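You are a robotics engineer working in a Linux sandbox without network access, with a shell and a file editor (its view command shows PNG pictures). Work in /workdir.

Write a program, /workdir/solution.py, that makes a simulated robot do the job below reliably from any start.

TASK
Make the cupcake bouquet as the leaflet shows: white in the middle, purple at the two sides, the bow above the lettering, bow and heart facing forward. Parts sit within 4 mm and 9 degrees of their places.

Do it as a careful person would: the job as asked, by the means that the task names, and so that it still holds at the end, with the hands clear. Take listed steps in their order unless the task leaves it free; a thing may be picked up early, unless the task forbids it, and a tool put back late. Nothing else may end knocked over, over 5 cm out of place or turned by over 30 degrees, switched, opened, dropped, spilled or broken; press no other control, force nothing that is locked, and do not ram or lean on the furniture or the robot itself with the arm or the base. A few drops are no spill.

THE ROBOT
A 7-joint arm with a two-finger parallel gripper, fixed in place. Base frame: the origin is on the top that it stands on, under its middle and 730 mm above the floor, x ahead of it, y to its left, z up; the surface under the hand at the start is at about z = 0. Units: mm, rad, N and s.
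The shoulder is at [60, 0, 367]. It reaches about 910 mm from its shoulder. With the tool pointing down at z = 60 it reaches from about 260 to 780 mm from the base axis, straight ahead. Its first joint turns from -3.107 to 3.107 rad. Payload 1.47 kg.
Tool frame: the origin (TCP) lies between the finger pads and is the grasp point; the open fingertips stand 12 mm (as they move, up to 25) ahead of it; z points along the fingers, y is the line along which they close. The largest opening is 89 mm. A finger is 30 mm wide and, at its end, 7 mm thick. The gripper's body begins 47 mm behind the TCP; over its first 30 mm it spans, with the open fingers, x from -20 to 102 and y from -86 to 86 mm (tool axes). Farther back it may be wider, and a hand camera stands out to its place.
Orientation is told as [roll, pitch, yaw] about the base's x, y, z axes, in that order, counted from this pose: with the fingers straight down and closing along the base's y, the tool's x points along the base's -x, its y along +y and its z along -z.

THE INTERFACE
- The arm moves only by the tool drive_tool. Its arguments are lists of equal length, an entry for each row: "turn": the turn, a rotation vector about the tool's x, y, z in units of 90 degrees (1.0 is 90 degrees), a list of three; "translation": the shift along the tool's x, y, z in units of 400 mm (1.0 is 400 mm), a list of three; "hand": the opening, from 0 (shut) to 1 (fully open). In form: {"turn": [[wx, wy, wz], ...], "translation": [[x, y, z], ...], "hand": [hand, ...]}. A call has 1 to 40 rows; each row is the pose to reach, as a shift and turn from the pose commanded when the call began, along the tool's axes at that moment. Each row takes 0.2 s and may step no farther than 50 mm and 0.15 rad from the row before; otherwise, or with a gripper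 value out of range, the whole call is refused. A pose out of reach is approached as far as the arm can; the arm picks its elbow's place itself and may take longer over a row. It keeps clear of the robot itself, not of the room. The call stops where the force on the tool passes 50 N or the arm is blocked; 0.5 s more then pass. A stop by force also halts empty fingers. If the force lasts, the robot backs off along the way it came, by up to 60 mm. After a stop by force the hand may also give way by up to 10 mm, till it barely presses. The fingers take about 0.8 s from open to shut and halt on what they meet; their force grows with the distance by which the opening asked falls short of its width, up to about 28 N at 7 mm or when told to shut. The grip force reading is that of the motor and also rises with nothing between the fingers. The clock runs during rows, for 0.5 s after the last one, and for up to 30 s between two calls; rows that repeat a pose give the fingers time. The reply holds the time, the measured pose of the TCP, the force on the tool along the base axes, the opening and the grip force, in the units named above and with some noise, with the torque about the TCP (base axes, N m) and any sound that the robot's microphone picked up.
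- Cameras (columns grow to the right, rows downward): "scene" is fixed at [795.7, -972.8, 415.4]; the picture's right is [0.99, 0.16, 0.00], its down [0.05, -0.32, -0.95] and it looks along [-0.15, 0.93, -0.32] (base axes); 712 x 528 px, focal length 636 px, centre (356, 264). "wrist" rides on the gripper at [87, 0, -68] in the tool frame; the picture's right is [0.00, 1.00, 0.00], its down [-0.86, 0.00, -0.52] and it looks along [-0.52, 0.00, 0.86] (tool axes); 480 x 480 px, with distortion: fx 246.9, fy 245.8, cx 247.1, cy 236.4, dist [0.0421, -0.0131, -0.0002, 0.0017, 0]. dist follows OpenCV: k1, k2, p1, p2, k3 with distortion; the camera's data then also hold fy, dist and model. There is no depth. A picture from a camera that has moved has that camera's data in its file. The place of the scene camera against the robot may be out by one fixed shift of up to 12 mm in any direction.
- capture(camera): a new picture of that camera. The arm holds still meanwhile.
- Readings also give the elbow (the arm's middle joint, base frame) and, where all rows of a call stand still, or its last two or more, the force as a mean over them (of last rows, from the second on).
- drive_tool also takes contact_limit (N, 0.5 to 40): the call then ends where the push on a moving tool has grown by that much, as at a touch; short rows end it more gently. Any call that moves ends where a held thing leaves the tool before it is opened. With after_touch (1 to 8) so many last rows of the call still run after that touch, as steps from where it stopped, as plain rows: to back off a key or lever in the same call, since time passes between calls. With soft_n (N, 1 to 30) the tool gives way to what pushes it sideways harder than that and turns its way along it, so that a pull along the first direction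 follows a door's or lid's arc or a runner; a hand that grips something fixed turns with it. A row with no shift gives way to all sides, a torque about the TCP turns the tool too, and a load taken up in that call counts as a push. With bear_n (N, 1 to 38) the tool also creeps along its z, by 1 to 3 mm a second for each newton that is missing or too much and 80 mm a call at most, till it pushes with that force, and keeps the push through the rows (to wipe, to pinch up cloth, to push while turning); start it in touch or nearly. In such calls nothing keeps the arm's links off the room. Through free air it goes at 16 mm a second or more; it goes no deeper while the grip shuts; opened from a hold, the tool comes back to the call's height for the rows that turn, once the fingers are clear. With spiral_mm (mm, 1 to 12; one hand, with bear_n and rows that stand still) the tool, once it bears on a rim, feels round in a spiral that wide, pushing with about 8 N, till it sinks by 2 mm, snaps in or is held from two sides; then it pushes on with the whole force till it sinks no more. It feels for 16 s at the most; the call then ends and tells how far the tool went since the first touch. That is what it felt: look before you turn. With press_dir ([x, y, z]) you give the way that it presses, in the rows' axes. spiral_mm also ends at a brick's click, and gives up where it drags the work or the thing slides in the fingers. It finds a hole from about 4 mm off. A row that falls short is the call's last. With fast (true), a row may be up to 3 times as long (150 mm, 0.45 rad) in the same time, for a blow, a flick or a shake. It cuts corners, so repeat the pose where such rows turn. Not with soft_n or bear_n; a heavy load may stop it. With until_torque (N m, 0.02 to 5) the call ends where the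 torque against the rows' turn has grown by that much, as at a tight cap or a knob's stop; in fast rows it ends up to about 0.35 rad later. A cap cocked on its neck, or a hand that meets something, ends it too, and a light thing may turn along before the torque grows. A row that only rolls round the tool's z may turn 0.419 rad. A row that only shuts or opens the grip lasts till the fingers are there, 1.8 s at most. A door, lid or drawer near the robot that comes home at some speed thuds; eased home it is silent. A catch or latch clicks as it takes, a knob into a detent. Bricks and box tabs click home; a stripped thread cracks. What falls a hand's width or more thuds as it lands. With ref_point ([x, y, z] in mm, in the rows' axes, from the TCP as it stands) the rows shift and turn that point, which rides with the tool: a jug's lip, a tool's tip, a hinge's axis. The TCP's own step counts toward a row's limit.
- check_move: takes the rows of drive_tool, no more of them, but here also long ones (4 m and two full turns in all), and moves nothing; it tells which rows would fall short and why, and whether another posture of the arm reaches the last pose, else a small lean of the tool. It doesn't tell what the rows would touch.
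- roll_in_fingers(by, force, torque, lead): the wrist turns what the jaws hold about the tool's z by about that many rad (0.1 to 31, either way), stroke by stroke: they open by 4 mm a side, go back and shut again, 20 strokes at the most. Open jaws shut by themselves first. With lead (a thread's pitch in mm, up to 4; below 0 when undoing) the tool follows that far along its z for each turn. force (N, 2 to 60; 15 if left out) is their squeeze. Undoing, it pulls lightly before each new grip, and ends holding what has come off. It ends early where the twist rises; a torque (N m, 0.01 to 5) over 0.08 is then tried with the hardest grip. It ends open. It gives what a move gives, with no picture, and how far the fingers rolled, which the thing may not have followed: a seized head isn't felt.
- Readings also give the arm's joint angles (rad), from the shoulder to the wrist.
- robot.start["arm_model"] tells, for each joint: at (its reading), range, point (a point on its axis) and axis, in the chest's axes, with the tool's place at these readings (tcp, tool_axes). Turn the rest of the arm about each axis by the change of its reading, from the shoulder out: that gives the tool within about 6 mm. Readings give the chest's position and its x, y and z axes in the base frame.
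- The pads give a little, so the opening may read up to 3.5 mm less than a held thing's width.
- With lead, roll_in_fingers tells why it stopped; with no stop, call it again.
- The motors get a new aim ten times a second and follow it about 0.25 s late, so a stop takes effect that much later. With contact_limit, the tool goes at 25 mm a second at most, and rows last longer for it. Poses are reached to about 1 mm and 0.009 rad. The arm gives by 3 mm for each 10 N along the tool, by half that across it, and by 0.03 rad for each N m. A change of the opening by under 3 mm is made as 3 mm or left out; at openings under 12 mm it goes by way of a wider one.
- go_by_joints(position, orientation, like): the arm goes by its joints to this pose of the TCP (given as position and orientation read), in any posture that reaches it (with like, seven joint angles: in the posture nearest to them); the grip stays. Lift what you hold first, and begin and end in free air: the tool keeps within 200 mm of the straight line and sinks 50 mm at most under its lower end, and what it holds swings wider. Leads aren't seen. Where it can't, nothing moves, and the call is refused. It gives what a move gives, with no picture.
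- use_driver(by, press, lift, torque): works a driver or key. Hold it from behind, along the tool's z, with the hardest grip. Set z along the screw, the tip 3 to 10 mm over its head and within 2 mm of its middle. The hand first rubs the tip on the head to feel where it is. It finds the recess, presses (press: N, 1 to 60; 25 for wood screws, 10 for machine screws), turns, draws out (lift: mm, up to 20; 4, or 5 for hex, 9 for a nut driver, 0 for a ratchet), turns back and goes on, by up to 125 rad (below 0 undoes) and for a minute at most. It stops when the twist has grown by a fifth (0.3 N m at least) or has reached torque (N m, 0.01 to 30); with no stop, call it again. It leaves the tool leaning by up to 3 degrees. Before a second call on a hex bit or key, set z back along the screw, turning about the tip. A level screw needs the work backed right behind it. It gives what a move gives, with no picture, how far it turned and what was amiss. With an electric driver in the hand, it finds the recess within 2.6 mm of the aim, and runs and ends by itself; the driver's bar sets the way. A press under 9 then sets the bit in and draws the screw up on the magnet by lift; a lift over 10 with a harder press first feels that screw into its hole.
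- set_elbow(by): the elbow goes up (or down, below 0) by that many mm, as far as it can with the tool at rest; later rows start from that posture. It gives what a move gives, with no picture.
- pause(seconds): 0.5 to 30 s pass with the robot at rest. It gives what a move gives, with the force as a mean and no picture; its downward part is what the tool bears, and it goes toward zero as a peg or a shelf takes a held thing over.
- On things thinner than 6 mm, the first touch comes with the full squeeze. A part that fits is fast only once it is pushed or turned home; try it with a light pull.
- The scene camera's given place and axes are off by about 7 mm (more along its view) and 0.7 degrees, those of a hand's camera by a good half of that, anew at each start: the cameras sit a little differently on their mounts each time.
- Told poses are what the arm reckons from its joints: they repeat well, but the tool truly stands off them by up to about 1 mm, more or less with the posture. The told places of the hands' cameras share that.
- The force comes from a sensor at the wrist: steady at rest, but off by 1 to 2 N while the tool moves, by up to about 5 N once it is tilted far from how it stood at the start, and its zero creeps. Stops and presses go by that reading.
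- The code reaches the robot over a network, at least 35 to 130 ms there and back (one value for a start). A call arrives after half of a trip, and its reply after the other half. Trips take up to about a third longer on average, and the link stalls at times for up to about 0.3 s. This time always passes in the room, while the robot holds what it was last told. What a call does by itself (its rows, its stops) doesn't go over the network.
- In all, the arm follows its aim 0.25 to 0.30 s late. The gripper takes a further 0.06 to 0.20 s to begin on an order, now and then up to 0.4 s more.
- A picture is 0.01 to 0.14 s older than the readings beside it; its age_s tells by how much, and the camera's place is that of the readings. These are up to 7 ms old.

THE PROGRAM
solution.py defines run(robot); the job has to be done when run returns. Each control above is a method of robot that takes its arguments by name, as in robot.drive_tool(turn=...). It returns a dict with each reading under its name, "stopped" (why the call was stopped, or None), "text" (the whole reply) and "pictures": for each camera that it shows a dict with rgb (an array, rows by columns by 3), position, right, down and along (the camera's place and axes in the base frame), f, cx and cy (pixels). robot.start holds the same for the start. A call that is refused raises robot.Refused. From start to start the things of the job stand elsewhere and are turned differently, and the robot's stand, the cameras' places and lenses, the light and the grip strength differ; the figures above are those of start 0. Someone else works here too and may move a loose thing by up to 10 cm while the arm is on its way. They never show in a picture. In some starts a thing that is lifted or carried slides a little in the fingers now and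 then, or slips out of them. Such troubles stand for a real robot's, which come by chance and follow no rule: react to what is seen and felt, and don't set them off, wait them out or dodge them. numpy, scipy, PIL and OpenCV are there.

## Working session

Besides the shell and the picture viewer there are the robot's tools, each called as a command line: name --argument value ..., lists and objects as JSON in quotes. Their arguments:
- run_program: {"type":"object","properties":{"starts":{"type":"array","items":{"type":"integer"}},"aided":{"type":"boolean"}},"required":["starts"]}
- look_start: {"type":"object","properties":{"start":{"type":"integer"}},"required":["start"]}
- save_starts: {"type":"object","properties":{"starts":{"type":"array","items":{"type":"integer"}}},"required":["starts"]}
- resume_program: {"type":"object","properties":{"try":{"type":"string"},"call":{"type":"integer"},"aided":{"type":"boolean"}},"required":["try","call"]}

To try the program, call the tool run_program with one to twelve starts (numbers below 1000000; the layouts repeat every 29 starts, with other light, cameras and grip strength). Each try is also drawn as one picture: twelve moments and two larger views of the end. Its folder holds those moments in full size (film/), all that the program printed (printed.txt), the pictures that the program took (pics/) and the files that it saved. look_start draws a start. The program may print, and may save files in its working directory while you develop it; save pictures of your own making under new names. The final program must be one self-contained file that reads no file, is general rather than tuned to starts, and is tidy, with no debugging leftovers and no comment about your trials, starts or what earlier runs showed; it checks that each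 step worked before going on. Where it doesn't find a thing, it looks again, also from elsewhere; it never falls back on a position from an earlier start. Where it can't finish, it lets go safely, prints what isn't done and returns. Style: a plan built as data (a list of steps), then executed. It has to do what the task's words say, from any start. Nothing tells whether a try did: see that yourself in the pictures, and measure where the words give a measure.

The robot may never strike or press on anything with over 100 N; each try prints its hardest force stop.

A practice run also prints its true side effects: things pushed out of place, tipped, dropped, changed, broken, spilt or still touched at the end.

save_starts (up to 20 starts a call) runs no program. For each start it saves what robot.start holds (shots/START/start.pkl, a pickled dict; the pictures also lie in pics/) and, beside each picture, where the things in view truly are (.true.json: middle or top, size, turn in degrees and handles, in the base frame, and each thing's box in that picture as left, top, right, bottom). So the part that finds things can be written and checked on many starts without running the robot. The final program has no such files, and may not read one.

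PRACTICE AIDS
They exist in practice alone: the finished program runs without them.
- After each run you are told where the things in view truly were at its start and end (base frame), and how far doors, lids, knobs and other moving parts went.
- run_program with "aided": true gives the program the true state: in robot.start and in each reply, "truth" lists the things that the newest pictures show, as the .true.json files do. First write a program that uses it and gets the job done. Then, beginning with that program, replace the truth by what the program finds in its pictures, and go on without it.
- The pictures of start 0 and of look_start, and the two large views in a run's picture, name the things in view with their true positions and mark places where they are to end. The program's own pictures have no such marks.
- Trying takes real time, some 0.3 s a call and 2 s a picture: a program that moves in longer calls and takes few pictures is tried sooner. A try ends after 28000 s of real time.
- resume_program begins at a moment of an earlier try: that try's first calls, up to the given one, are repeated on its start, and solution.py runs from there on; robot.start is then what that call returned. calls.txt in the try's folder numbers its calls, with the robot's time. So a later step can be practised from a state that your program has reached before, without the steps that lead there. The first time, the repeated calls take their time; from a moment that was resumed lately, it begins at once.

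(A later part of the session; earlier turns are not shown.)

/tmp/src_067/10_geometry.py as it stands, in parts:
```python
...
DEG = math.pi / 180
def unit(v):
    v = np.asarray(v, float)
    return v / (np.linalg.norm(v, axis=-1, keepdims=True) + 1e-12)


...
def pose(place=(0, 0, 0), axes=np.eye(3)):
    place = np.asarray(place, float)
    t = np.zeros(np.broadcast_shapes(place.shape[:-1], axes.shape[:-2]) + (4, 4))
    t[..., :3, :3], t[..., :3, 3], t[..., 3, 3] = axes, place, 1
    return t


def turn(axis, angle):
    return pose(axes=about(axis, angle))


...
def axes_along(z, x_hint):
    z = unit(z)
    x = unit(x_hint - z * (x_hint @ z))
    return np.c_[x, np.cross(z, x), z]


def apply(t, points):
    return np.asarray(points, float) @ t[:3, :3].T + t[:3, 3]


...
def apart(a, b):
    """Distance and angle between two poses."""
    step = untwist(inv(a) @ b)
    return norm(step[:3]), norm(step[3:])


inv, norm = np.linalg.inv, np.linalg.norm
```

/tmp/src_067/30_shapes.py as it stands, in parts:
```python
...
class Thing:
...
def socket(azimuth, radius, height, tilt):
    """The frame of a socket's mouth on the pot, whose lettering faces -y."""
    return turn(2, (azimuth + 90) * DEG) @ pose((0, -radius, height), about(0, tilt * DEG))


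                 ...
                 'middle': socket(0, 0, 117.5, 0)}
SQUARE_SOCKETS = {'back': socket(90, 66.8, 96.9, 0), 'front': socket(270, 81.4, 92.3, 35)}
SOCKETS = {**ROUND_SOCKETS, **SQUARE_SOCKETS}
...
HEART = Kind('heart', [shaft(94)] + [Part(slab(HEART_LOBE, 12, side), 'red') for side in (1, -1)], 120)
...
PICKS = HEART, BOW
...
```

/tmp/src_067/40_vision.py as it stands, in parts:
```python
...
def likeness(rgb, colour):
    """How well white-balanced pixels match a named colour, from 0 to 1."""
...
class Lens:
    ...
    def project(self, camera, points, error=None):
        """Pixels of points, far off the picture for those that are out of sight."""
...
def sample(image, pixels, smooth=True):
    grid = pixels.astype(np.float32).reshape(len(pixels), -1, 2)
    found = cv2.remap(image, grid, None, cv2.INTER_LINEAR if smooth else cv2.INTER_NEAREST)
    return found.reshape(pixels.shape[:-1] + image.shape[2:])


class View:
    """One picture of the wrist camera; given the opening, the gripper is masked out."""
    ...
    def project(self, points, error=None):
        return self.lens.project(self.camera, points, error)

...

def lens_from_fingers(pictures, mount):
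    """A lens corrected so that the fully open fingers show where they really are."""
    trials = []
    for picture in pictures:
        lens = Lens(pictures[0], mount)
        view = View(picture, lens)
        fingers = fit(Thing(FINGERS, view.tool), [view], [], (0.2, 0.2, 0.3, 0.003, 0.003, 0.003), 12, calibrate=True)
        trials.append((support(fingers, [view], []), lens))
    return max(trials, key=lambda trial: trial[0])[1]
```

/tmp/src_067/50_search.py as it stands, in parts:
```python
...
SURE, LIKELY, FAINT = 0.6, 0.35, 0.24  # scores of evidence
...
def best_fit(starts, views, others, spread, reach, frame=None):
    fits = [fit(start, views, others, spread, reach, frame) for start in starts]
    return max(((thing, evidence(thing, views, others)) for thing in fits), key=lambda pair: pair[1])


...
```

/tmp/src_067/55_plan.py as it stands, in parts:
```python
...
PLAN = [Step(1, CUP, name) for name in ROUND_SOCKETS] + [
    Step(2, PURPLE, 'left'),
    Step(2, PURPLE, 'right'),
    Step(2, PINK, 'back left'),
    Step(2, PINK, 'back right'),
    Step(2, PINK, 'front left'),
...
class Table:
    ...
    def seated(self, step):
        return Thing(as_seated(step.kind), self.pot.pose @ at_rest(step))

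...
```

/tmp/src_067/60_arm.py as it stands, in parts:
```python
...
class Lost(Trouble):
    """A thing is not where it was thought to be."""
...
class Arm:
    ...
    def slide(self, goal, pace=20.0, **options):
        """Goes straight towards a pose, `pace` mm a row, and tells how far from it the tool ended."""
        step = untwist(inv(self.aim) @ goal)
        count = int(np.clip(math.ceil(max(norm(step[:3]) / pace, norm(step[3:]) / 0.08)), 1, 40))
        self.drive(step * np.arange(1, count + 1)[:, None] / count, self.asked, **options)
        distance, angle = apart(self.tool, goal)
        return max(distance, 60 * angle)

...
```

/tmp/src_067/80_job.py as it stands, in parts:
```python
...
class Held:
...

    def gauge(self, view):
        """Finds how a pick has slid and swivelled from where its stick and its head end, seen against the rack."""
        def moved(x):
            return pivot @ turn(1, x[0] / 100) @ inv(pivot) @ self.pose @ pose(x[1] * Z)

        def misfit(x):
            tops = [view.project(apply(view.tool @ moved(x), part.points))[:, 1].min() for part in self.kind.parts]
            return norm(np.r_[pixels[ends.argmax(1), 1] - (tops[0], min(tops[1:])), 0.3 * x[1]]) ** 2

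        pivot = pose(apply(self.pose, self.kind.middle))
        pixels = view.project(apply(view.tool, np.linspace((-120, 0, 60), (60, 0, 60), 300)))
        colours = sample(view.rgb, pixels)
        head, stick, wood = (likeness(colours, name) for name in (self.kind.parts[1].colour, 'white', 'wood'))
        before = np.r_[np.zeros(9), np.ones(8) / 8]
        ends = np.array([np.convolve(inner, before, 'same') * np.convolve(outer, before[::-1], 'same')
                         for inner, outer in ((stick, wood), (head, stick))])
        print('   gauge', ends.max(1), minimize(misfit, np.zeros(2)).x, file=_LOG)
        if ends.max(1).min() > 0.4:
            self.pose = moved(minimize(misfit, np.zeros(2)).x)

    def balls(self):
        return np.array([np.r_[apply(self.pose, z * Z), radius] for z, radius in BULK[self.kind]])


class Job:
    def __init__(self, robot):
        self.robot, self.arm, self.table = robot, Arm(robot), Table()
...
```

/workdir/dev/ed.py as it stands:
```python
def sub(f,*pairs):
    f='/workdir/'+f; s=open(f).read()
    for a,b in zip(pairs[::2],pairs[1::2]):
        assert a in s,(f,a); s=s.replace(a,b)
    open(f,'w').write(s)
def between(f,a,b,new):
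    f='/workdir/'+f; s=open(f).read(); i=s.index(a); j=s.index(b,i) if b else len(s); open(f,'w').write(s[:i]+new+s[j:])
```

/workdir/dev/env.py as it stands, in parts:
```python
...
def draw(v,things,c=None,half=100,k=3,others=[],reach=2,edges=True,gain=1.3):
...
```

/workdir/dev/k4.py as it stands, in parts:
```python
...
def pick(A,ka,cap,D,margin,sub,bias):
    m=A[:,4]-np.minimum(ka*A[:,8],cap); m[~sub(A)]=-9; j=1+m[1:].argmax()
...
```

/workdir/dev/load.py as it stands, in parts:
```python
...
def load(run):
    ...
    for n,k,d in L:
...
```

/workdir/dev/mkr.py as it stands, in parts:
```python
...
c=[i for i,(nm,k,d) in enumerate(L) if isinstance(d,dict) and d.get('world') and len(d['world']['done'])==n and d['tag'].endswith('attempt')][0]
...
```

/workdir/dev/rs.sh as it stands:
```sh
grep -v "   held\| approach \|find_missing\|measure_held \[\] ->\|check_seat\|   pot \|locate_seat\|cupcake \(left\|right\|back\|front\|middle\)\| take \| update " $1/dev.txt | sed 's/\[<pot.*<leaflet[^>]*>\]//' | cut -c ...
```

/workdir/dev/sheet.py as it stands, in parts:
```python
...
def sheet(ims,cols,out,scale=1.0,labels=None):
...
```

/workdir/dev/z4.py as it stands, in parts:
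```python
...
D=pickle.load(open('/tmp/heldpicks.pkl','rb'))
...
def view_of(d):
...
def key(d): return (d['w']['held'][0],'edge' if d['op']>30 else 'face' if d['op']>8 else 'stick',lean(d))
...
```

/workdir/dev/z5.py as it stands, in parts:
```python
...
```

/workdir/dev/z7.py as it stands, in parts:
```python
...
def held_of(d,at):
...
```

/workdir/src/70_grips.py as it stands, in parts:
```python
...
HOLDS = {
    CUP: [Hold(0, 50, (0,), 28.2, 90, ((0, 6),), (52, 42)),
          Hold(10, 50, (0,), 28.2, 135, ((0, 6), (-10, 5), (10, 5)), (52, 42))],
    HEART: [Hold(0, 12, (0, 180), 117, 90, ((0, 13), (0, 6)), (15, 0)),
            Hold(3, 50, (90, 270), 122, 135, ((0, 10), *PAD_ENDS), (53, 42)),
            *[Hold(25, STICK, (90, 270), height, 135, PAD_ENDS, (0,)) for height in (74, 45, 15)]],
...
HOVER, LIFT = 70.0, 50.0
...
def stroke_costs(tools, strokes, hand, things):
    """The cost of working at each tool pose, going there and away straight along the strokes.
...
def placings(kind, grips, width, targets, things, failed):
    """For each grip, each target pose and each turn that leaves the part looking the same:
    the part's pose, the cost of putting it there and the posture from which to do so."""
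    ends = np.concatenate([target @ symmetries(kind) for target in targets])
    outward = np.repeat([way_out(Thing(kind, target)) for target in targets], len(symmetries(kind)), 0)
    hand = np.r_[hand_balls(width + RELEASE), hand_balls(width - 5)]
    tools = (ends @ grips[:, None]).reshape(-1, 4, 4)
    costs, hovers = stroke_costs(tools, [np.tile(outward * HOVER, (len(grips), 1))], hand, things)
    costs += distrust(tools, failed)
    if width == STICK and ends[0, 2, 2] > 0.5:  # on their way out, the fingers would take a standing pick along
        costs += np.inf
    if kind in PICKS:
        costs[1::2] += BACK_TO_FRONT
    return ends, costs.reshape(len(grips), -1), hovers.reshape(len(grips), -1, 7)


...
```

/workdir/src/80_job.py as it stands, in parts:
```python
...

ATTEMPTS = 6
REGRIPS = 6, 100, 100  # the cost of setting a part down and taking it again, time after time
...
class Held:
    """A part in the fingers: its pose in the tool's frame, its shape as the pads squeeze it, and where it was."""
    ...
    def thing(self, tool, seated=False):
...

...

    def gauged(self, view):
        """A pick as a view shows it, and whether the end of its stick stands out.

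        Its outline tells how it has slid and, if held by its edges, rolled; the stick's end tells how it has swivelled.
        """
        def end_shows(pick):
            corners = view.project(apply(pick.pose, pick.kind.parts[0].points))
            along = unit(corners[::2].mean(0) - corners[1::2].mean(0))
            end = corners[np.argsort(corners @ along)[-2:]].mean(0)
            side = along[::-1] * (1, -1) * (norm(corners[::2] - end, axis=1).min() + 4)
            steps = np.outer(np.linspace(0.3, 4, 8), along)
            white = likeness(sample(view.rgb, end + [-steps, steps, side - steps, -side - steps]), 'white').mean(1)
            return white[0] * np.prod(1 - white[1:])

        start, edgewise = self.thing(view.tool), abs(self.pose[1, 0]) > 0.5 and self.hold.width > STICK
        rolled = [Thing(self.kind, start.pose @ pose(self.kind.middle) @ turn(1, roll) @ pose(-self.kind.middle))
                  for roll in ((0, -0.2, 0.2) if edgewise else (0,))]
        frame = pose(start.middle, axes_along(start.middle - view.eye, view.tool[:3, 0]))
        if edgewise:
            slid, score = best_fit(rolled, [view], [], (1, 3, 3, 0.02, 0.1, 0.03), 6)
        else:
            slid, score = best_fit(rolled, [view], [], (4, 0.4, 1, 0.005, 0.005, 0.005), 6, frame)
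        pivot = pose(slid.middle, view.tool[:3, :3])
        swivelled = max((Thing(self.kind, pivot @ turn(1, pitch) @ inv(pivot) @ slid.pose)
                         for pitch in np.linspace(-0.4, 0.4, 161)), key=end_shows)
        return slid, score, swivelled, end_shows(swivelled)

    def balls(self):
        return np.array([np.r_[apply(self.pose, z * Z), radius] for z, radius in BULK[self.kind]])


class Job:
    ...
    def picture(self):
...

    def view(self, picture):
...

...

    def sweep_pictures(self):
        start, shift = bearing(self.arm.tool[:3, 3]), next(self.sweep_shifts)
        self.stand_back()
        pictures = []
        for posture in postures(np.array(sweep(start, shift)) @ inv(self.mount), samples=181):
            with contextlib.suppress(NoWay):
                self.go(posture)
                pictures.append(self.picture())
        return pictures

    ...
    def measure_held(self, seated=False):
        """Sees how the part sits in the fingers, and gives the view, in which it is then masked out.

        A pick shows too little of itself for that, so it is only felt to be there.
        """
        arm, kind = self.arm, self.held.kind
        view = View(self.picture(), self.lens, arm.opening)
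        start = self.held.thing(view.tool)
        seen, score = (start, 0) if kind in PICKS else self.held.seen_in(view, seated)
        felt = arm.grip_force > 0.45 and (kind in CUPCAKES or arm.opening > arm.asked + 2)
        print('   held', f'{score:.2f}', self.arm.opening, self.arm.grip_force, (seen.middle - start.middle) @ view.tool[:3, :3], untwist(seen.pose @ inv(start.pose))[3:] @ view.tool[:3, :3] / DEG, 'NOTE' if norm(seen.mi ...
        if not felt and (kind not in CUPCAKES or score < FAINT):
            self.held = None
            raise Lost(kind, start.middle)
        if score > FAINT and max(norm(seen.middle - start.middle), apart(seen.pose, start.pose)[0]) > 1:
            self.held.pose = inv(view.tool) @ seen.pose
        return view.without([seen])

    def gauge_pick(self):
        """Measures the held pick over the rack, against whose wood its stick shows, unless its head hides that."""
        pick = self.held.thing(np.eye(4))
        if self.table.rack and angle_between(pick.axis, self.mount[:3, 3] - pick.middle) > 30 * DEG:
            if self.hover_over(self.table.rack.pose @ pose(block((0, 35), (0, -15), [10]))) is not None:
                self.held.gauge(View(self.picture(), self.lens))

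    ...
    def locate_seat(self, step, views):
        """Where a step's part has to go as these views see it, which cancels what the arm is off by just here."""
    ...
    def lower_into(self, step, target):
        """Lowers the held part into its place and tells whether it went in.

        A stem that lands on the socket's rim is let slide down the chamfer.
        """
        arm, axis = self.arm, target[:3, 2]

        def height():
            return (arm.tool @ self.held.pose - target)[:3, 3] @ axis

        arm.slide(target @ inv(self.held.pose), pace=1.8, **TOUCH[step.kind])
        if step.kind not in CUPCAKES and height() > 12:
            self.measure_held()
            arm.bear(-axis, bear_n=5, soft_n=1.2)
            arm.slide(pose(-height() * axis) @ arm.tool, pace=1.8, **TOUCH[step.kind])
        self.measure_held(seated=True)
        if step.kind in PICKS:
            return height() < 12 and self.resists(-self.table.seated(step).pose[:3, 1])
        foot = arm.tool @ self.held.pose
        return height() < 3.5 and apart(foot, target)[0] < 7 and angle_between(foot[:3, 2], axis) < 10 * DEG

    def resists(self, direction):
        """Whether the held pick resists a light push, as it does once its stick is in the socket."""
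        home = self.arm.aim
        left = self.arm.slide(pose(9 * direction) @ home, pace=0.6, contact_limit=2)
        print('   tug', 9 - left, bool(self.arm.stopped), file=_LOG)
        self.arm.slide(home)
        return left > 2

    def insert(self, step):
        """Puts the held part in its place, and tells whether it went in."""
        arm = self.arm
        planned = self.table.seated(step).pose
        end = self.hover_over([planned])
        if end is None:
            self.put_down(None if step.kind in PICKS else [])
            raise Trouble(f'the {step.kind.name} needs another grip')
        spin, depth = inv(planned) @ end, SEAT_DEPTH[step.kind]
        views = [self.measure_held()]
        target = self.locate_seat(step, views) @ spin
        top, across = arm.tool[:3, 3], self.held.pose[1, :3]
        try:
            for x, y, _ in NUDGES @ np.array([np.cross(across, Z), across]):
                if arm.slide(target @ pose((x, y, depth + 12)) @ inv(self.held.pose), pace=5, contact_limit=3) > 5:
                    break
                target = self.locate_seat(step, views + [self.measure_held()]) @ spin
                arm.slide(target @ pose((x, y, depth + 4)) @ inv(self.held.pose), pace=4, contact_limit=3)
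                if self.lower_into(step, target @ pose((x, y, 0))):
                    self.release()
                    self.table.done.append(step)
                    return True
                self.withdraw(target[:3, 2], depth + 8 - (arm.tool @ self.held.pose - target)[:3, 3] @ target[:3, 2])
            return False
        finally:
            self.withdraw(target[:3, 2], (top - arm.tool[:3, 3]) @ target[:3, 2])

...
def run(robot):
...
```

```bash
cd /workdir/dev && cat > z8.py <<'E'
from z7 import *
pairs,R=pickle.load(open('/tmp/pairs.pkl','rb')); ims=[];lab=[]
for j,(a,b) in enumerate(pairs):
    r=R[j,1,0]
    if key(D[a])[1]=='face' and (r[1]>0.4 and abs(r[8])>2.4 or abs(r[5])>2.4):
        n=sum(1 for d in D if d['run']==D[b]['run'] and d['w']['held'][0]==key(D[b])[0] and 'lower_into' in d['tag'])
        print(D[b]['run'],key(D[b]),r[[0,1,5,8]],'lowerings',n)
        for i in (a,b):
            v=view_of(D[i]); s,_,w,e=held_of(D[i],D[i]['w']['held'][1]).gauged(v)
            ims.append(draw(v,[w if e>0.4 else s],apply(s.pose,s.kind.middle*.85),75,2.5,edges=False,gain=1)[:,90:285]); lab.append(D[i]['run'][:12])
sheet(ims[:24],8,'/tmp/m.png',1,lab)
E
python3 z8.py
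```

```text
033_start20 ('heart', 'face', 0) [0.68 0.95 2.78 6.38] lowerings 27
033_start20 ('heart', 'face', 0) [ 0.79  0.96 -0.02  4.78] lowerings 27
033_start20 ('heart', 'face', 0) [ 0.77  0.95 -0.09  4.71] lowerings 27
033_start20 ('heart', 'face', 0) [0.79 0.96 0.13 4.33] lowerings 27
033_start20 ('heart', 'face', 0) [ 0.78  0.93 -0.09  4.71] lowerings 27
045_start43 ('bow', 'face', -15) [ 0.6   0.02  3.89 17.47] lowerings 3
047_start71 ('heart', 'face', -15) [ 0.55  0.42  0.53 20.25] lowerings 1
055_start145 ('heart', 'face', 0) [ 0.46  0.67 -2.5  -2.5 ] lowerings 7
068_start192 ('bow', 'face', -15) [ 0.84  0.26 -3.39 -8.06] lowerings 6
```

View /tmp/m.png

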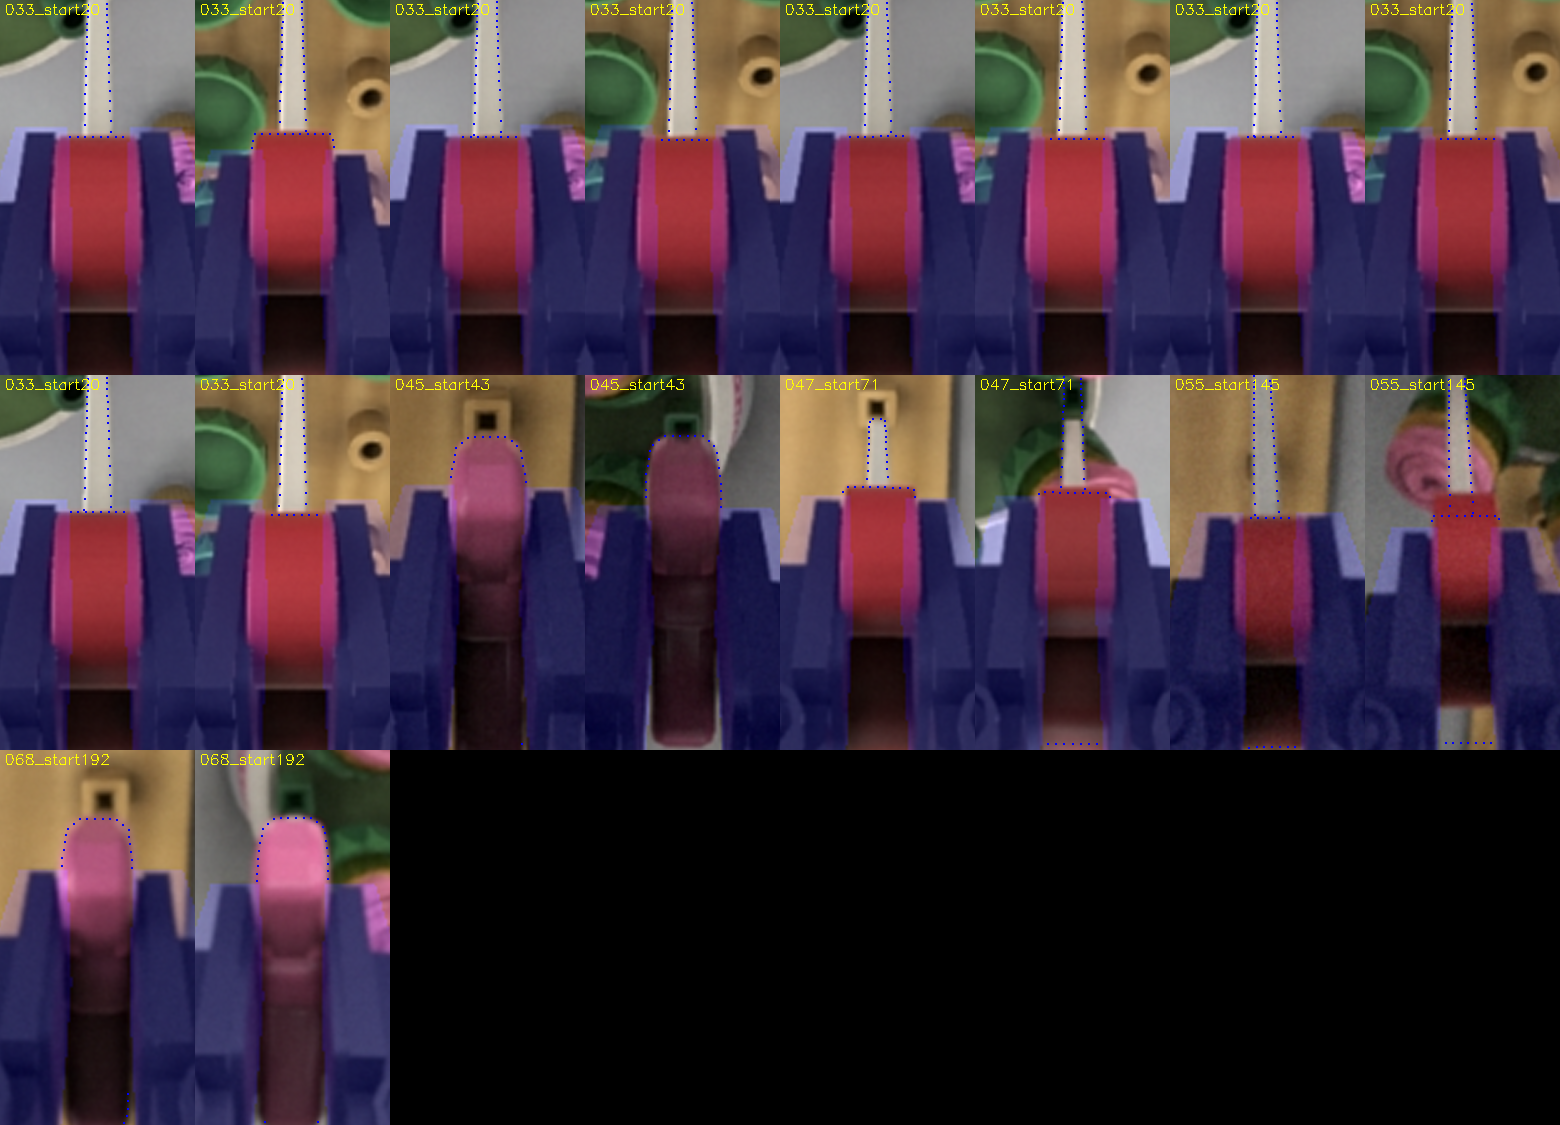

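```bash
cd /workdir && python3 - <<'E'
import sys; sys.path.insert(0,'dev')
import ed
ed.between('src/80_job.py','    def gauged(self, view):','    def balls(self):','''    def gauge(self, view):
        """Finds how a pick has moved in the fingers, and tells whether it is now known where its stick ends.

        Its outline tells how it has slid or, if held by its edges, rolled; the stick's end tells how it has swivelled.
        """
        start = self.thing(view.tool)
        if self.hold is HOLDS[self.kind][0]:
            frame = pose(start.middle, axes_along(start.middle - view.eye, view.tool[:3, 0]))
            moves, spread = pose(np.outer((0, -7, 7), X)), (4, 0.4, 1, 0.005, 0.005, 0.005)
        else:
            frame = start.pose @ pose(self.kind.middle)
            moves, spread = turn(1, np.array((0, -0.2, 0.2))), (1, 3, 3, 0.02, 0.1, 0.03)
        guesses = [Thing(self.kind, at) for at in frame @ moves @ inv(frame) @ start.pose]
        slid, score = best_fit(guesses, [view], [], spread, 6, frame)
        pivot = pose(slid.middle, view.tool[:3, :3])
        swivels = pivot @ turn(1, np.linspace(-0.4, 0.4, 161)) @ inv(pivot)
        swivelled = max((Thing(self.kind, at) for at in swivels @ slid.pose), key=lambda pick: stick_end(pick, view))
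        end_shows = stick_end(swivelled, view) > 0.55
        seen = swivelled if end_shows else slid
        moved = score > FAINT and max(apart(seen.pose, start.pose)[0], norm(seen.middle - start.middle)) > 2.5
        print('   gauge', f'{score:.2f} {stick_end(swivelled, view):.2f}', (inv(start.pose) @ seen.pose)[:3, 3], apply(inv(start.pose), seen.middle) - self.kind.middle, 'NOTE' if moved else '', file=_LOG)
        if moved:
            self.pose = inv(view.tool) @ seen.pose
        return end_shows or not moved

''')
ed.sub('src/40_vision.py','''def lens_from_fingers(''','''def stick_end(pick, view):
    """From 0 to 1, how plainly a view shows a white bar that ends where a pick's stick does."""
    corners = view.project(apply(pick.pose, pick.kind.parts[0].points))
    foot, top = corners[::2], corners[1::2]
    along = unit(foot.mean(0) - top.mean(0))
    end = foot[np.argsort(foot @ along)[-2:]].mean(0)
    side = along[::-1] * (1, -1) * (norm(foot - end, axis=1).min() + 4)
    steps = np.outer(np.linspace(0.3, 4, 8), along)
    white = likeness(sample(view.rgb, end + [-steps, steps, side - steps, -side - steps]), 'white').mean(1)
    return white[0] * np.prod(1 - white[1:])


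def lens_from_fingers(''')
ed.sub('src/80_job.py',
'''            return height() < 12 and self.resists(-self.table.seated(step).pose[:3, 1])
''','''            return height() < 12 and self.resists(self.table.seated(step))
''',
'''    def resists(self, direction):
        """Whether the held pick resists a light push, as it does once its stick is in the socket."""
        home = self.arm.aim
        left = self.arm.slide(pose(9 * direction) @ home, pace=0.6, contact_limit=2)
        print('   tug', 9 - left, bool(self.arm.stopped), file=_LOG)
        self.arm.slide(home)
        return left > 2
''','''    def resists(self, seated):
        """Whether the held pick, raised clear of the pot, resists a light outward push, as it does in its socket."""
        arm, home = self.arm, self.arm.aim
        raised = pose(7 * seated.axis) @ home
        arm.slide(raised)
        left = arm.slide(pose(-9 * seated.pose[:3, 1]) @ raised, pace=0.6, contact_limit=2)
        print('   tug', 9 - left, bool(self.arm.stopped), '' if left > 2 else 'NOTE', file=_LOG)
        arm.slide(raised)
        if left > 2:
            arm.slide(home, pace=1.8, contact_limit=8)
        return left > 2
''',
'''        views = [self.measure_held()]
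        target = self.locate_seat(step, views) @ spin
''','''        views = [self.measure_held()]
        if step.kind in PICKS and not self.held.gauge(self.look_at_hand()):
            return False
        target = self.locate_seat(step, views) @ spin
''',
'''    def sweep_pictures(self):''','''    def look_at_hand(self):
        return View(self.picture(), self.lens, self.arm.opening)

    def sweep_pictures(self):''',
'''        view = View(self.picture(), self.lens, arm.opening)
''','''        view = self.look_at_hand()
''',
'''                self.held.gauge(View(self.picture(), self.lens))''','''                self.held.gauge(self.look_at_hand())''',
'''        A pick shows too little of itself for that, so it is only felt to be there.''','''        A pick is only felt to be there; it is gauged where nothing hides its stick.''',
'ATTEMPTS = 6','ATTEMPTS = 8')
E
grep -n "^FAINT\|^LIKELY\|FAINT, " src/*.py | head -3; grep -h "tug" runs/06[68]*/dev.txt runs/05[78]*/dev.txt | awk '{printf "%.1f ", $2}'; echo; python3 - <<'E'
import pickle,glob,json
n=0
for r in sorted(glob.glob('/workdir/runs/0*'))[::-1]:
    try: L=pickle.load(open(r+'/log.pkl','rb'))
    except Exception: continue
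    pot=h=None
    for nm,k,d in L:
        if isinstance(d,dict):
            for t in d.get('truth') or []:
                if 'pot' in t['name']: pot=t
                if 'heart' in t['name']: h=t
    if h and pot and h['centre'][2]>120:
        print(r[-12:],{k:v for k,v in h.items() if k in('centre','turn','turn_deg','yaw')},{k:v for k,v in pot.items() if k in('centre','turn','turn_deg','yaw')}); n+=1
        if n==1: print(h)
        if n>5: break
E
```

```text
0.9 0.2 0.4 0.5 0.8 0.2 1.6 0.2 1.0 0.1 0.6 0.1 0.9 0.3 1.3 0.9 0.7 0.1 2.0 7.4 0.1 0.5 0.5 1.2 0.3 1.5 0.5 0.4 0.2 0.3 0.3 -0.1 0.1 0.1 0.3 1.0 0.2 1.7 1.0 0.8 0.5 1.8 0.6 
/045_start62 {'centre': [387.0, 253.0, 144.0], 'yaw': 101.0} {'centre': [317.0, 241.0, 59.0], 'yaw': -79.0}
{'name': 'red heart pick', 'centre': [387.0, 253.0, 144.0], 'size': [50.0, 12.0, 136.0], 'yaw': 101.0, 'tilt': 0, 'foot_top_z': [76.0, 212.0]}
/045_start61 {'centre': [416.0, 303.0, 144.0], 'yaw': 90.0} {'centre': [346.0, 301.0, 59.0], 'yaw': -90.0}
s/037_start4 {'centre': [386.0, 254.0, 144.0], 'yaw': 101.0} {'centre': [317.0, 241.0, 59.0], 'yaw': -79.0}
s/035_start4 {'centre': [386.0, 254.0, 144.0], 'yaw': 101.0} {'centre': [317.0, 241.0, 59.0], 'yaw': -79.0}
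s/034_start9 {'centre': [416.0, 25.0, 144.0], 'yaw': -143.0} {'centre': [459.0, -31.0, 59.0], 'yaw': 37.0}
s/032_start3 {'centre': [416.0, 302.0, 144.0], 'yaw': -90.0} {'centre': [346.0, 301.0, 59.0], 'yaw': -90.0}
```

```bash
cd /workdir && for f in runs/0[456]*/dev.txt; do awk -v f=$f '/   grip/{w=$5} /tug/{ if (w>40 || $2>2.2) printf "%s w%s %.1f %s; ", substr(f,6,12), w, $2, $3}' $f; done; echo; python3 - <<'E'
import sys; sys.path.insert(0,'dev')
import ed
ed.sub('src/30_shapes.py',"'back': socket(90, 66.8, 96.9, 0),","'back': socket(90, 66.8, 96.9, 0) @ turn(2, math.pi),")
E
cd dev; python3 z5.py | cut -c1-48 | paste - - 
```

```text
040_start27/ w50 5.2 True; 040_start27/ w55 0.9 True; 041_start27/ w55 1.1 True; 047_start75/ w12 2.2 True; 054_start120 w55 0.0 True; 054_start127 w55 0.2 True; 054_start130 w55 0.2 True; 055_start149 w55 0.1 True; 055_start156 w55 -0.0 True; 055_start159 w55 0.5 True; 055_start180 w55 0.1 True; 056_start101 w55 0.1 True; 056_start98/ w55 0.8 True; 061_start150 w50 0.5 True; 061_start150 w55 8.2 False; 061_start150 w55 2.1 True; 062_start150 w5.6 2.9 True; 065_start150 w50 0.3 True; 066_start185 w50 0.9 True; 066_start185 w55 0.3 True; 068_start192 w14 7.4 True; 
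 0 | heart cost  1.3 w12 lean  -0      r322 | bo	 1 | heart cost  2.0 w12 lean  -0      r714 | bo
 2 | heart cost  4.7 w12 lean  45      r858 | bo	 3 | heart cost  3.2 w12 lean  30      r812 | bo
 4 | heart cost  2.2 w12 lean  -0      r713 | bo	 5 | heart cost  1.9 w12 lean  15      r768 | bo
 6 | heart cost  2.4 w12 lean  30      r775 | bo	 7 | heart cost  3.3 w12 lean  30      r781 | bo
 8 | heart cost  1.3 w12 lean  -0      r673 | bo	 9 | heart cost  2.3 w12 lean  30      r770 | bo
10 | heart cost  7.8 w12 lean  45      r866 | bo	11 | heart cost  3.0 w12 lean  30      r790 | bo
12 | heart cost  2.2 w12 lean  15      r761 | bo	13 | heart cost  2.2 w12 lean  15      r769 | bo
14 | heart cost  2.6 w12 lean  30      r779 | bo	15 | heart cost  1.0 w12 lean  -0      r696 | bo
16 | heart cost  2.5 w12 lean  30      r723 | bo	17 | heart cost  1.2 w12 lean  15      r406 | bo
18 | heart cost  2.1 w12 lean  30      r808 | bo	19 | heart cost  1.7 w12 lean  15      r761 | bo
20 | heart cost  4.9 w12 lean  45      r852 | bo	21 | heart cost  2.3 w12 lean  30      r804 | bo
22 | heart cost  2.2 w12 lean  15      r694 | bo	25 | heart cost  1.7 w12 lean  -0      r352 | bo
26 | heart cost  3.7 w12 lean  30      r824 | bo	27 | heart cost  1.4 w12 lean  15      r439 | bo
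28 | heart cost  1.4 w12 lean  15      r742 | bo	
```

```bash
cd /workdir && python3 - <<'E'
import sys; sys.path.insert(0,'dev')
import ed
ed.sub('src/80_job.py','''        arm, home = self.arm, self.arm.aim
        raised = pose(7 * seated.axis) @ home
        arm.slide(raised)
        left = arm.slide(pose(-9 * seated.pose[:3, 1]) @ raised, pace=0.6, contact_limit=2)
        print('   tug', 9 - left, bool(self.arm.stopped), '' if left > 2 else 'NOTE', file=_LOG)
        arm.slide(raised)
        if left > 2:
            arm.slide(home, pace=1.8, contact_limit=8)
        return left > 2
''','''        arm, home = self.arm, self.arm.aim
        outward = seated.pose[:3, 1] * np.sign(seated.pose[:2, 1] @ (seated.middle - self.table.pot.middle)[:2])
        raised = pose(7 * seated.axis) @ home
        arm.slide(raised)
        resisted = arm.slide(pose(12 * outward) @ raised, pace=0.6, contact_limit=2) > 2.5
        print('   tug', apart(arm.tool, raised)[0], bool(self.arm.stopped), '' if resisted else 'NOTE', file=_LOG)
        arm.slide(raised)
        if resisted:
            arm.slide(home, pace=1.8, contact_limit=8)
        return resisted
''')
E
sed -n '/^def legs/,/^def stopovers/p' src/60_arm.py >/dev/null; awk 'length>120 && !/_LOG/' src/*.py
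cat > dev/mkr2.py <<'E'
# mkr2.py WORLD_RUN N_DONE [snippet] : like mkr.py, for resuming another try of the same start
import subprocess,sys
subprocess.run(['python3','/workdir/dev/mkr.py',sys.argv[1],sys.argv[2],'{}']+sys.argv[3:])
E
cat > dev/snip_slide.py <<'E'
# the program's belief is put off as a slide would; the first gauge is skipped where asked, to try the nudges and the tug
_SL={'heart':[(3,-3,9,True)],'bow':[(0,0,-5,False)]}
_tk=Job.take; _skip=[False]
def take(self,*a):
    _tk(self,*a); todo=_SL.get(self.held.kind.name)
    if todo:
        x,z,p,g=todo.pop(0); c=pose(apply(self.held.pose,self.held.kind.middle)); self.held.pose=pose((x,0,z))@c@turn(1,p*DEG)@inv(c)@self.held.pose; _skip[0]=not g
        print('NOTE dev slide',x,z,p,file=_LOG)
Job.take=take
_gg=Held.gauge
def gauge(self,v):
    if _skip[0]: _skip[0]=False; return True
    return _gg(self,v)
Held.gauge=gauge
E
python3 dev/mkr.py 068_start189 14 "{}" dev/snip_slide.py
```

```text
540
```

resume_program --try "068_start189" --call 540

```text
start 189: the program ran to its end; ended at 869 s after 104 calls; force stops 0; side effects: none; picture: runs/069_start189/film.png
truly, at the start (base frame, mm): bouquet pot middle [389.0, -32.0, 59.0], turned -131.0 degrees; green stem cup middle [617.0, 412.0, 27.0], turned -50.0 degrees; green stem cup middle [513.0, 279.0, 29.0], turned -126.0 degrees; green stem cup middle [573.0, 235.0, 29.0], turned -126.0 degrees; green stem cup middle [472.0, 223.0, 29.0], turned -126.0 degrees; green stem cup middle [430.0, 167.0, 29.0], turned -126.0 degrees; green stem cup middle [539.0, 116.0, 16.0], turned -122.0 degrees; green stem cup middle [686.0, 94.0, 19.0], turned -3.0 degrees; white rose cupcake middle [135.0, -175.0, 28.0], turned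 147.0 degrees; purple rose cupcake middle [260.0, -325.0, 24.0], turned -133.0 degrees; pink rose cupcake middle [174.0, -117.0, 28.0], turned -119.0 degrees; pink rose cupcake middle [59.0, -292.0, 28.0], turned -72.0 degrees; purple rose cupcake middle [276.0, -155.0, 28.0], turned 164.0 degrees; pink rose cupcake middle [97.0, -234.0, 28.0], turned 22.0 degrees; pink rose cupcake middle [197.0, -216.0, 28.0], turned 69.0 degrees; pink bow pick middle [614.0, 292.0, 55.0], turned -126.0 degrees
truly, at the end (base frame, mm): bouquet pot middle [388.0, -32.0, 59.0], turned -131.0 degrees; green stem cup middle [368.0, 29.0, 99.0], turned -179.0 degrees; green stem cup middle [434.0, 17.0, 99.0], turned -160.0 degrees; green stem cup middle [391.0, -34.0, 117.0], turned -137.0 degrees; green stem cup middle [456.0, -46.0, 99.0], turned -124.0 degrees; green stem cup middle [347.0, -84.0, 99.0], turned 142.0 degrees; green stem cup middle [325.0, -21.0, 99.0], turned -139.0 degrees; green stem cup middle [413.0, -96.0, 99.0], turned -32.0 degrees; white rose cupcake middle [391.0, -33.0, 145.0], turned -136.0 degrees; purple rose cupcake middle [442.0, 28.0, 124.0], turned -51.0 degrees; pink rose cupcake middle [312.0, -19.0, 124.0], turned -41.0 degrees; pink rose cupcake middle [470.0, -47.0, 124.0], turned 70.0 degrees; purple rose cupcake middle [338.0, -95.0, 124.0], turned 156.0 degrees; pink rose cupcake middle [364.0, 41.0, 124.0], turned 148.0 degrees; pink rose cupcake middle [417.0, -109.0, 124.0], turned 108.0 degrees; pink bow pick middle [317.0, 29.0, 112.0], turned -130.0 degrees
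```

```bash
cd /workdir; d=$(ls -d runs/069* | tail -1); dev/rs.sh $d 150 | tail -40
```

```text
c2 p0 begin [] -> None (0.1s)
   grip cost 1.0 w 12 open 28 lean -0 [ 0.54  0.97 -0.03  0.93  0.04  1.24 -0.43]
c5 p1 sight [<heart [659.1 351.9 128. ] t0.0> [V]] -> 0.86 (0.1s)
c8 p2 sight [<heart [659.2 352.3 127.9] t0.1> [V V]] -> 0.71 (0.3s)
NOTE dev slide 3 -3 9
   gauge 0.52 0.95 [20.75 -1.03  2.57] [-0.72 -0.36  0.64] NOTE
26 STOP execute/attempt/insert/slide stopped in row 3: the force on the tool changed by as much as was asked; the commanded pose now lies on the row's
c27 p5 insert [heart@back] -> False (0.3s)
   gauge 0.62 0.92 [-0.66  0.2  -1.27] [-1.31  0.15 -1.27] 
c32 p6 gauge_pick [] -> None (0.1s)
c32 p6 attempt [heart@back] RAISED Trouble('the heart did not go in')
   gauge 0.61 0.12 [-1.4   0.29 -1.25] [-1.36  0.19 -1.25] 
42 STOP execute/attempt/insert/slide stopped in row 3: the force on the tool changed by as much as was asked; the commanded pose now lies on the row's
43 STOP execute/attempt/insert/lower_into/slide stopped in row 4: the force on the tool changed by as much as was asked; the commanded pose now lies o
46 STOP execute/attempt/insert/lower_into/slide stopped in row 4: the force on the tool changed by as much as was asked; the commanded pose now lies o
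49 STOP execute/attempt/insert/lower_into/resists/slide stopped in row 4: the force on the tool changed by as much as was asked; the commanded pose no
   tug 1.1376548985971229 True 
c53 p11 insert [heart@back] -> True (0.5s)
   seat heart back 1 score 0.73 tilt 2.7 2.7 [1.79 2.86 1.37] 
c54 p12 attempt [heart@back] -> None (0.6s)
   grip cost 3.8 w 14 open 30 lean 15 [ 0.54  1.09  0.01  0.8  -0.13  1.5  -0.36]
c57 p13 sight [<bow [613.6 291.6  86. ] t0.0> [V]] -> 0.63 (0.2s)
c60 p14 sight [<bow [614.2 292.1  86. ] t0.1> [V V]] -> 0.66 (0.3s)
NOTE dev slide 0 0 -5
80 STOP execute/attempt/insert/lower_into/slide stopped in row 4: the force on the tool changed by as much as was asked; the commanded pose now lies o
83 STOP execute/attempt/insert/lower_into/slide stopped in row 3: the force on the tool changed by as much as was asked; the commanded pose now lies o
89 STOP execute/attempt/insert/lower_into/slide stopped in row 15: the force on the tool changed by as much as was asked; the commanded pose now lies 
92 STOP execute/attempt/insert/lower_into/resists/slide stopped in row 4: the force on the tool changed by as much as was asked; the commanded pose no
   tug 1.894999404245528 True 
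c96 p22 insert [bow@front] -> True (0.7s)
   seat bow front 1 score 0.61 tilt 1.5 1.5 [ 1.84 -1.04  2.05] 
c97 p23 attempt [bow@front] -> None (1.6s)
c103 p26 inspect_pot [] -> [V V V] (1.1s)
   seat heart back 3 score 0.70 tilt 2.4 2.4 [ 4.08  2.33 -0.23] 
   seat bow front 3 score 0.64 tilt 0.9 1.0 [ 0.25 -0.97  0.57] 
c103 p26 review [] -> None (1.8s)
real 210 cpu 6 calls 105 pics 27
```

```bash
cd /workdir && python3 - <<'E'
import sys; sys.path.insert(0,'dev')
import ed
ed.sub('src/70_grips.py','''    costs, hovers = stroke_costs(tools, [np.tile(outward * HOVER, (len(grips), 1))], hand, things)
''','''    hover = HOVER + 25 * (kind is HEART)  # until it is gauged, its stick stays above the cupcakes
    costs, hovers = stroke_costs(tools, [np.tile(outward * hover, (len(grips), 1))], hand, things)
''')
E
cd dev; python3 z5.py | awk '{printf "%s:%s/%s%s %s/%s/%s%s  ", $1,$5,$8,($9=="flip"?"F":""),$14,$15,$17,($18=="flip"?"F":"")}'; echo; cd ..
cat > dev/snip_lost.py <<'E'
_b=Job.begin
def begin(self):
    _b(self); T=self.table; k=PLAN[len(T.done)].kind; T.loose=[t for t in T.loose if t.kind is not k]; self.lost=Lost(k,T.seated(PLAN[len(T.done)]).middle)
Job.begin=begin
E
python3 dev/mkr.py 068_start192 15 "{}" dev/snip_lost.py
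```

```text
0:1.3/-0 w14/lean/r312  1:2.0/-0 w14/lean/r647  2:4.7/45 w14/lean/r787  3:3.0/30 w14/lean/r742  4:2.2/-0 w55/lean/r638  5:1.8/15 w14/lean/r698  6:2.4/30 w14/lean/r711  7:3.2/30 w14/lean/r712  8:1.3/-0 w14/lean/r613  9:2.2/30 w14/lean/r701  10:8.0/45 w14/lean/r794  11:2.9/30 w55/lean/r727  12:2.2/15 w14/lean/r693  13:2.2/15 w14/lean/r699  14:2.6/30 w55/lean/r733  15:1.0/-0 w14/lean/r628  16:3.1/30 w14/lean/r655  17:1.2/15 w14/lean/r390  18:2.1/30 w14/lean/r740  19:1.7/15 w14/lean/r693  20:4.9/45 w14/lean/r784  21:2.2/30 w14/lean/r733  22:2.1/15 w14/lean/r626  25:1.8/-0 w14/lean/r336  26:4.0/30 w14/lean/r750  27:1.7/30 w14/lean/r409  28:1.4/15 w14/lean/r680  
482
```

resume_program --try "067_start192" --call 551

```text
start 192: the program ran to its end; ended at 1230 s after 245 calls; force stops 0; side effects: none; picture: runs/070_start192/film.png
truly, at the start (base frame, mm): bouquet pot middle [351.0, -438.0, 59.0], turned -83.0 degrees; green stem cup middle [797.0, -230.0, 27.0], turned 172.0 degrees; green stem cup middle [722.0, -264.0, 23.0], turned 92.0 degrees; green stem cup middle [665.0, -309.0, 29.0], turned -177.0 degrees; green stem cup middle [591.0, -239.0, 29.0], turned -177.0 degrees; green stem cup middle [521.0, -243.0, 29.0], turned -177.0 degrees; green stem cup middle [501.0, -410.0, 19.0], turned -78.0 degrees; green stem cup middle [562.0, -313.0, 27.0], turned 172.0 degrees; white rose cupcake middle [116.0, -212.0, 28.0], turned 80.0 degrees; purple rose cupcake middle [23.0, -325.0, 26.0], turned 96.0 degrees; pink rose cupcake middle [185.0, -224.0, 28.0], turned 174.0 degrees; pink rose cupcake middle [-22.0, -189.0, 28.0], turned -139.0 degrees; purple rose cupcake middle [173.0, -297.0, 28.0], turned -92.0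 degrees; pink rose cupcake middle [47.0, -201.0, 28.0], turned -45.0 degrees; pink rose cupcake middle [136.0, -411.0, 24.0], turned -147.0 degrees; pink bow pick middle [734.0, -305.0, 55.0], turned -177.0 degrees
truly, at the end (base frame, mm): bouquet pot middle [351.0, -439.0, 59.0], turned -83.0 degrees; green stem cup middle [302.0, -479.0, 99.0], turned -16.0 degrees; green stem cup middle [355.0, -438.0, 117.0], turned -6.0 degrees; green stem cup middle [416.0, -464.0, 99.0], turned -149.0 degrees; green stem cup middle [407.0, -398.0, 99.0], turned 101.0 degrees; green stem cup middle [346.0, -372.0, 99.0], turned -177.0 degrees; green stem cup middle [363.0, -504.0, 99.0], turned 4.0 degrees; green stem cup middle [293.0, -413.0, 99.0], turned 74.0 degrees; white rose cupcake middle [354.0, -438.0, 145.0], turned 85.0 degrees; purple rose cupcake middle [364.0, -518.0, 124.0], turned -134.0 degrees; pink rose cupcake middle [428.0, -469.0, 124.0], turned -71.0 degrees; pink rose cupcake middle [281.0, -408.0, 124.0], turned -68.0 degrees; purple rose cupcake middle [345.0, -359.0, 124.0], turned -64.0 degrees; pink rose cupcake middle [291.0, -487.0, 124.0], turned 36.0 degrees; pink rose cupcake middle [418.0, -389.0, 124.0], turned -86.0 degrees; pink bow pick middle [258.0, -451.0, 112.0], turned -83.0 degrees
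```

```bash
cd /workdir; d=$(ls -d runs/070* | tail -1); dev/rs.sh $d 130 | tail -40
```

```text
      <bow [ 261.5 -492.1   10.4] t84.0>  []
c109 p49 sight [<bow [ 260.6 -490.3    6.6] t87.0> [V V V]] -> 0.74 (0.3s)
c115 p49 attempt [bow@front] RAISED Lost('the bow is not where it was')
      <bow [ 190.3 -375.6    9.4] t86.8>  []
c132 p55 sight [<bow [ 189.6 -375.1    8.4] t86.4> [V V V]] -> 0.77 (0.3s)
   grip cost 32.4 w 55 open 71 lean -60 [-1.53  0.44  0.04  2.24  0.55  0.78  0.63]
c135 p56 sight [<bow [ 189.5 -375.1    7.8] t87.0> [V V V V]] -> 0.76 (0.2s)
c138 p57 sight [<bow [ 189.5 -375.     7.3] t87.5> [V V V V V]] -> 0.73 (0.3s)
   gauge 0.88 0.03 [-5.35 -2.18 -4.06] [-0.65 -0.36 -4.22] NOTE
c152 p60 insert [bow@front] -> False (0.3s)
c152 p60 gauge_pick [] -> None (0.0s)
c152 p60 attempt [bow@front] RAISED Trouble('the bow did not go in')
   gauge 0.89 0.04 [ 0.34 -1.87  0.47] [-0.25  0.17  0.45] 
159 STOP execute/attempt/insert/lower_into/slide stopped in row 10: the force on the tool changed by as much as was asked; the com
162 STOP execute/attempt/insert/lower_into/slide stopped in row 4: the force on the tool changed by as much as was asked; the comm
168 STOP execute/attempt/insert/lower_into/slide stopped in row 10: the force on the tool changed by as much as was asked; the com
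   tug 11.67216532587895 False NOTE
180 STOP execute/attempt/insert/lower_into/slide stopped in row 10: the force on the tool changed by as much as was asked; the com
183 STOP execute/attempt/insert/lower_into/slide stopped in row 4: the force on the tool changed by as much as was asked; the comm
189 STOP execute/attempt/insert/lower_into/slide stopped in row 10: the force on the tool changed by as much as was asked; the com
192 STOP execute/attempt/insert/lower_into/slide stopped in row 4: the force on the tool changed by as much as was asked; the comm
198 STOP execute/attempt/insert/lower_into/slide stopped in row 10: the force on the tool changed by as much as was asked; the com
201 STOP execute/attempt/insert/lower_into/slide stopped in row 4: the force on the tool changed by as much as was asked; the comm
   tug 12.287396692456625 False NOTE
216 STOP execute/attempt/insert/lower_into/slide stopped in row 11: the force on the tool changed by as much as was asked; the com
219 STOP execute/attempt/insert/lower_into/slide stopped in row 4: the force on the tool changed by as much as was asked; the comm
c222 p82 insert [bow@front] -> False (1.9s)
c222 p82 gauge_pick [] -> None (0.0s)
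c222 p82 attempt [bow@front] RAISED Trouble('the bow did not go in')
   gauge 0.78 0.95 [1.52 6.02 5.36] [-0.34  1.47  5.21] NOTE
232 STOP execute/attempt/insert/lower_into/resists/slide stopped in row 4: the force on the tool changed by as much as was asked; 
   tug 0.9812159019553024 True 
c236 p86 insert [bow@front] -> True (0.6s)
   seat bow front 1 score 0.74 tilt 0.4 0.4 [-0.03 -0.01  1.82] 
c237 p87 attempt [bow@front] -> None (0.7s)
c244 p90 inspect_pot [] -> [V V V] (1.1s)
   seat heart back 3 score 0.66 tilt 0.2 0.9 [ 0.19  0.35 -0.35] 
   seat bow front 3 score 0.60 tilt 0.3 0.4 [-0.09 -0.05  0.55] 
c244 p90 review [] -> None (1.8s)
real 595 cpu 171 calls 246 pics 91
```

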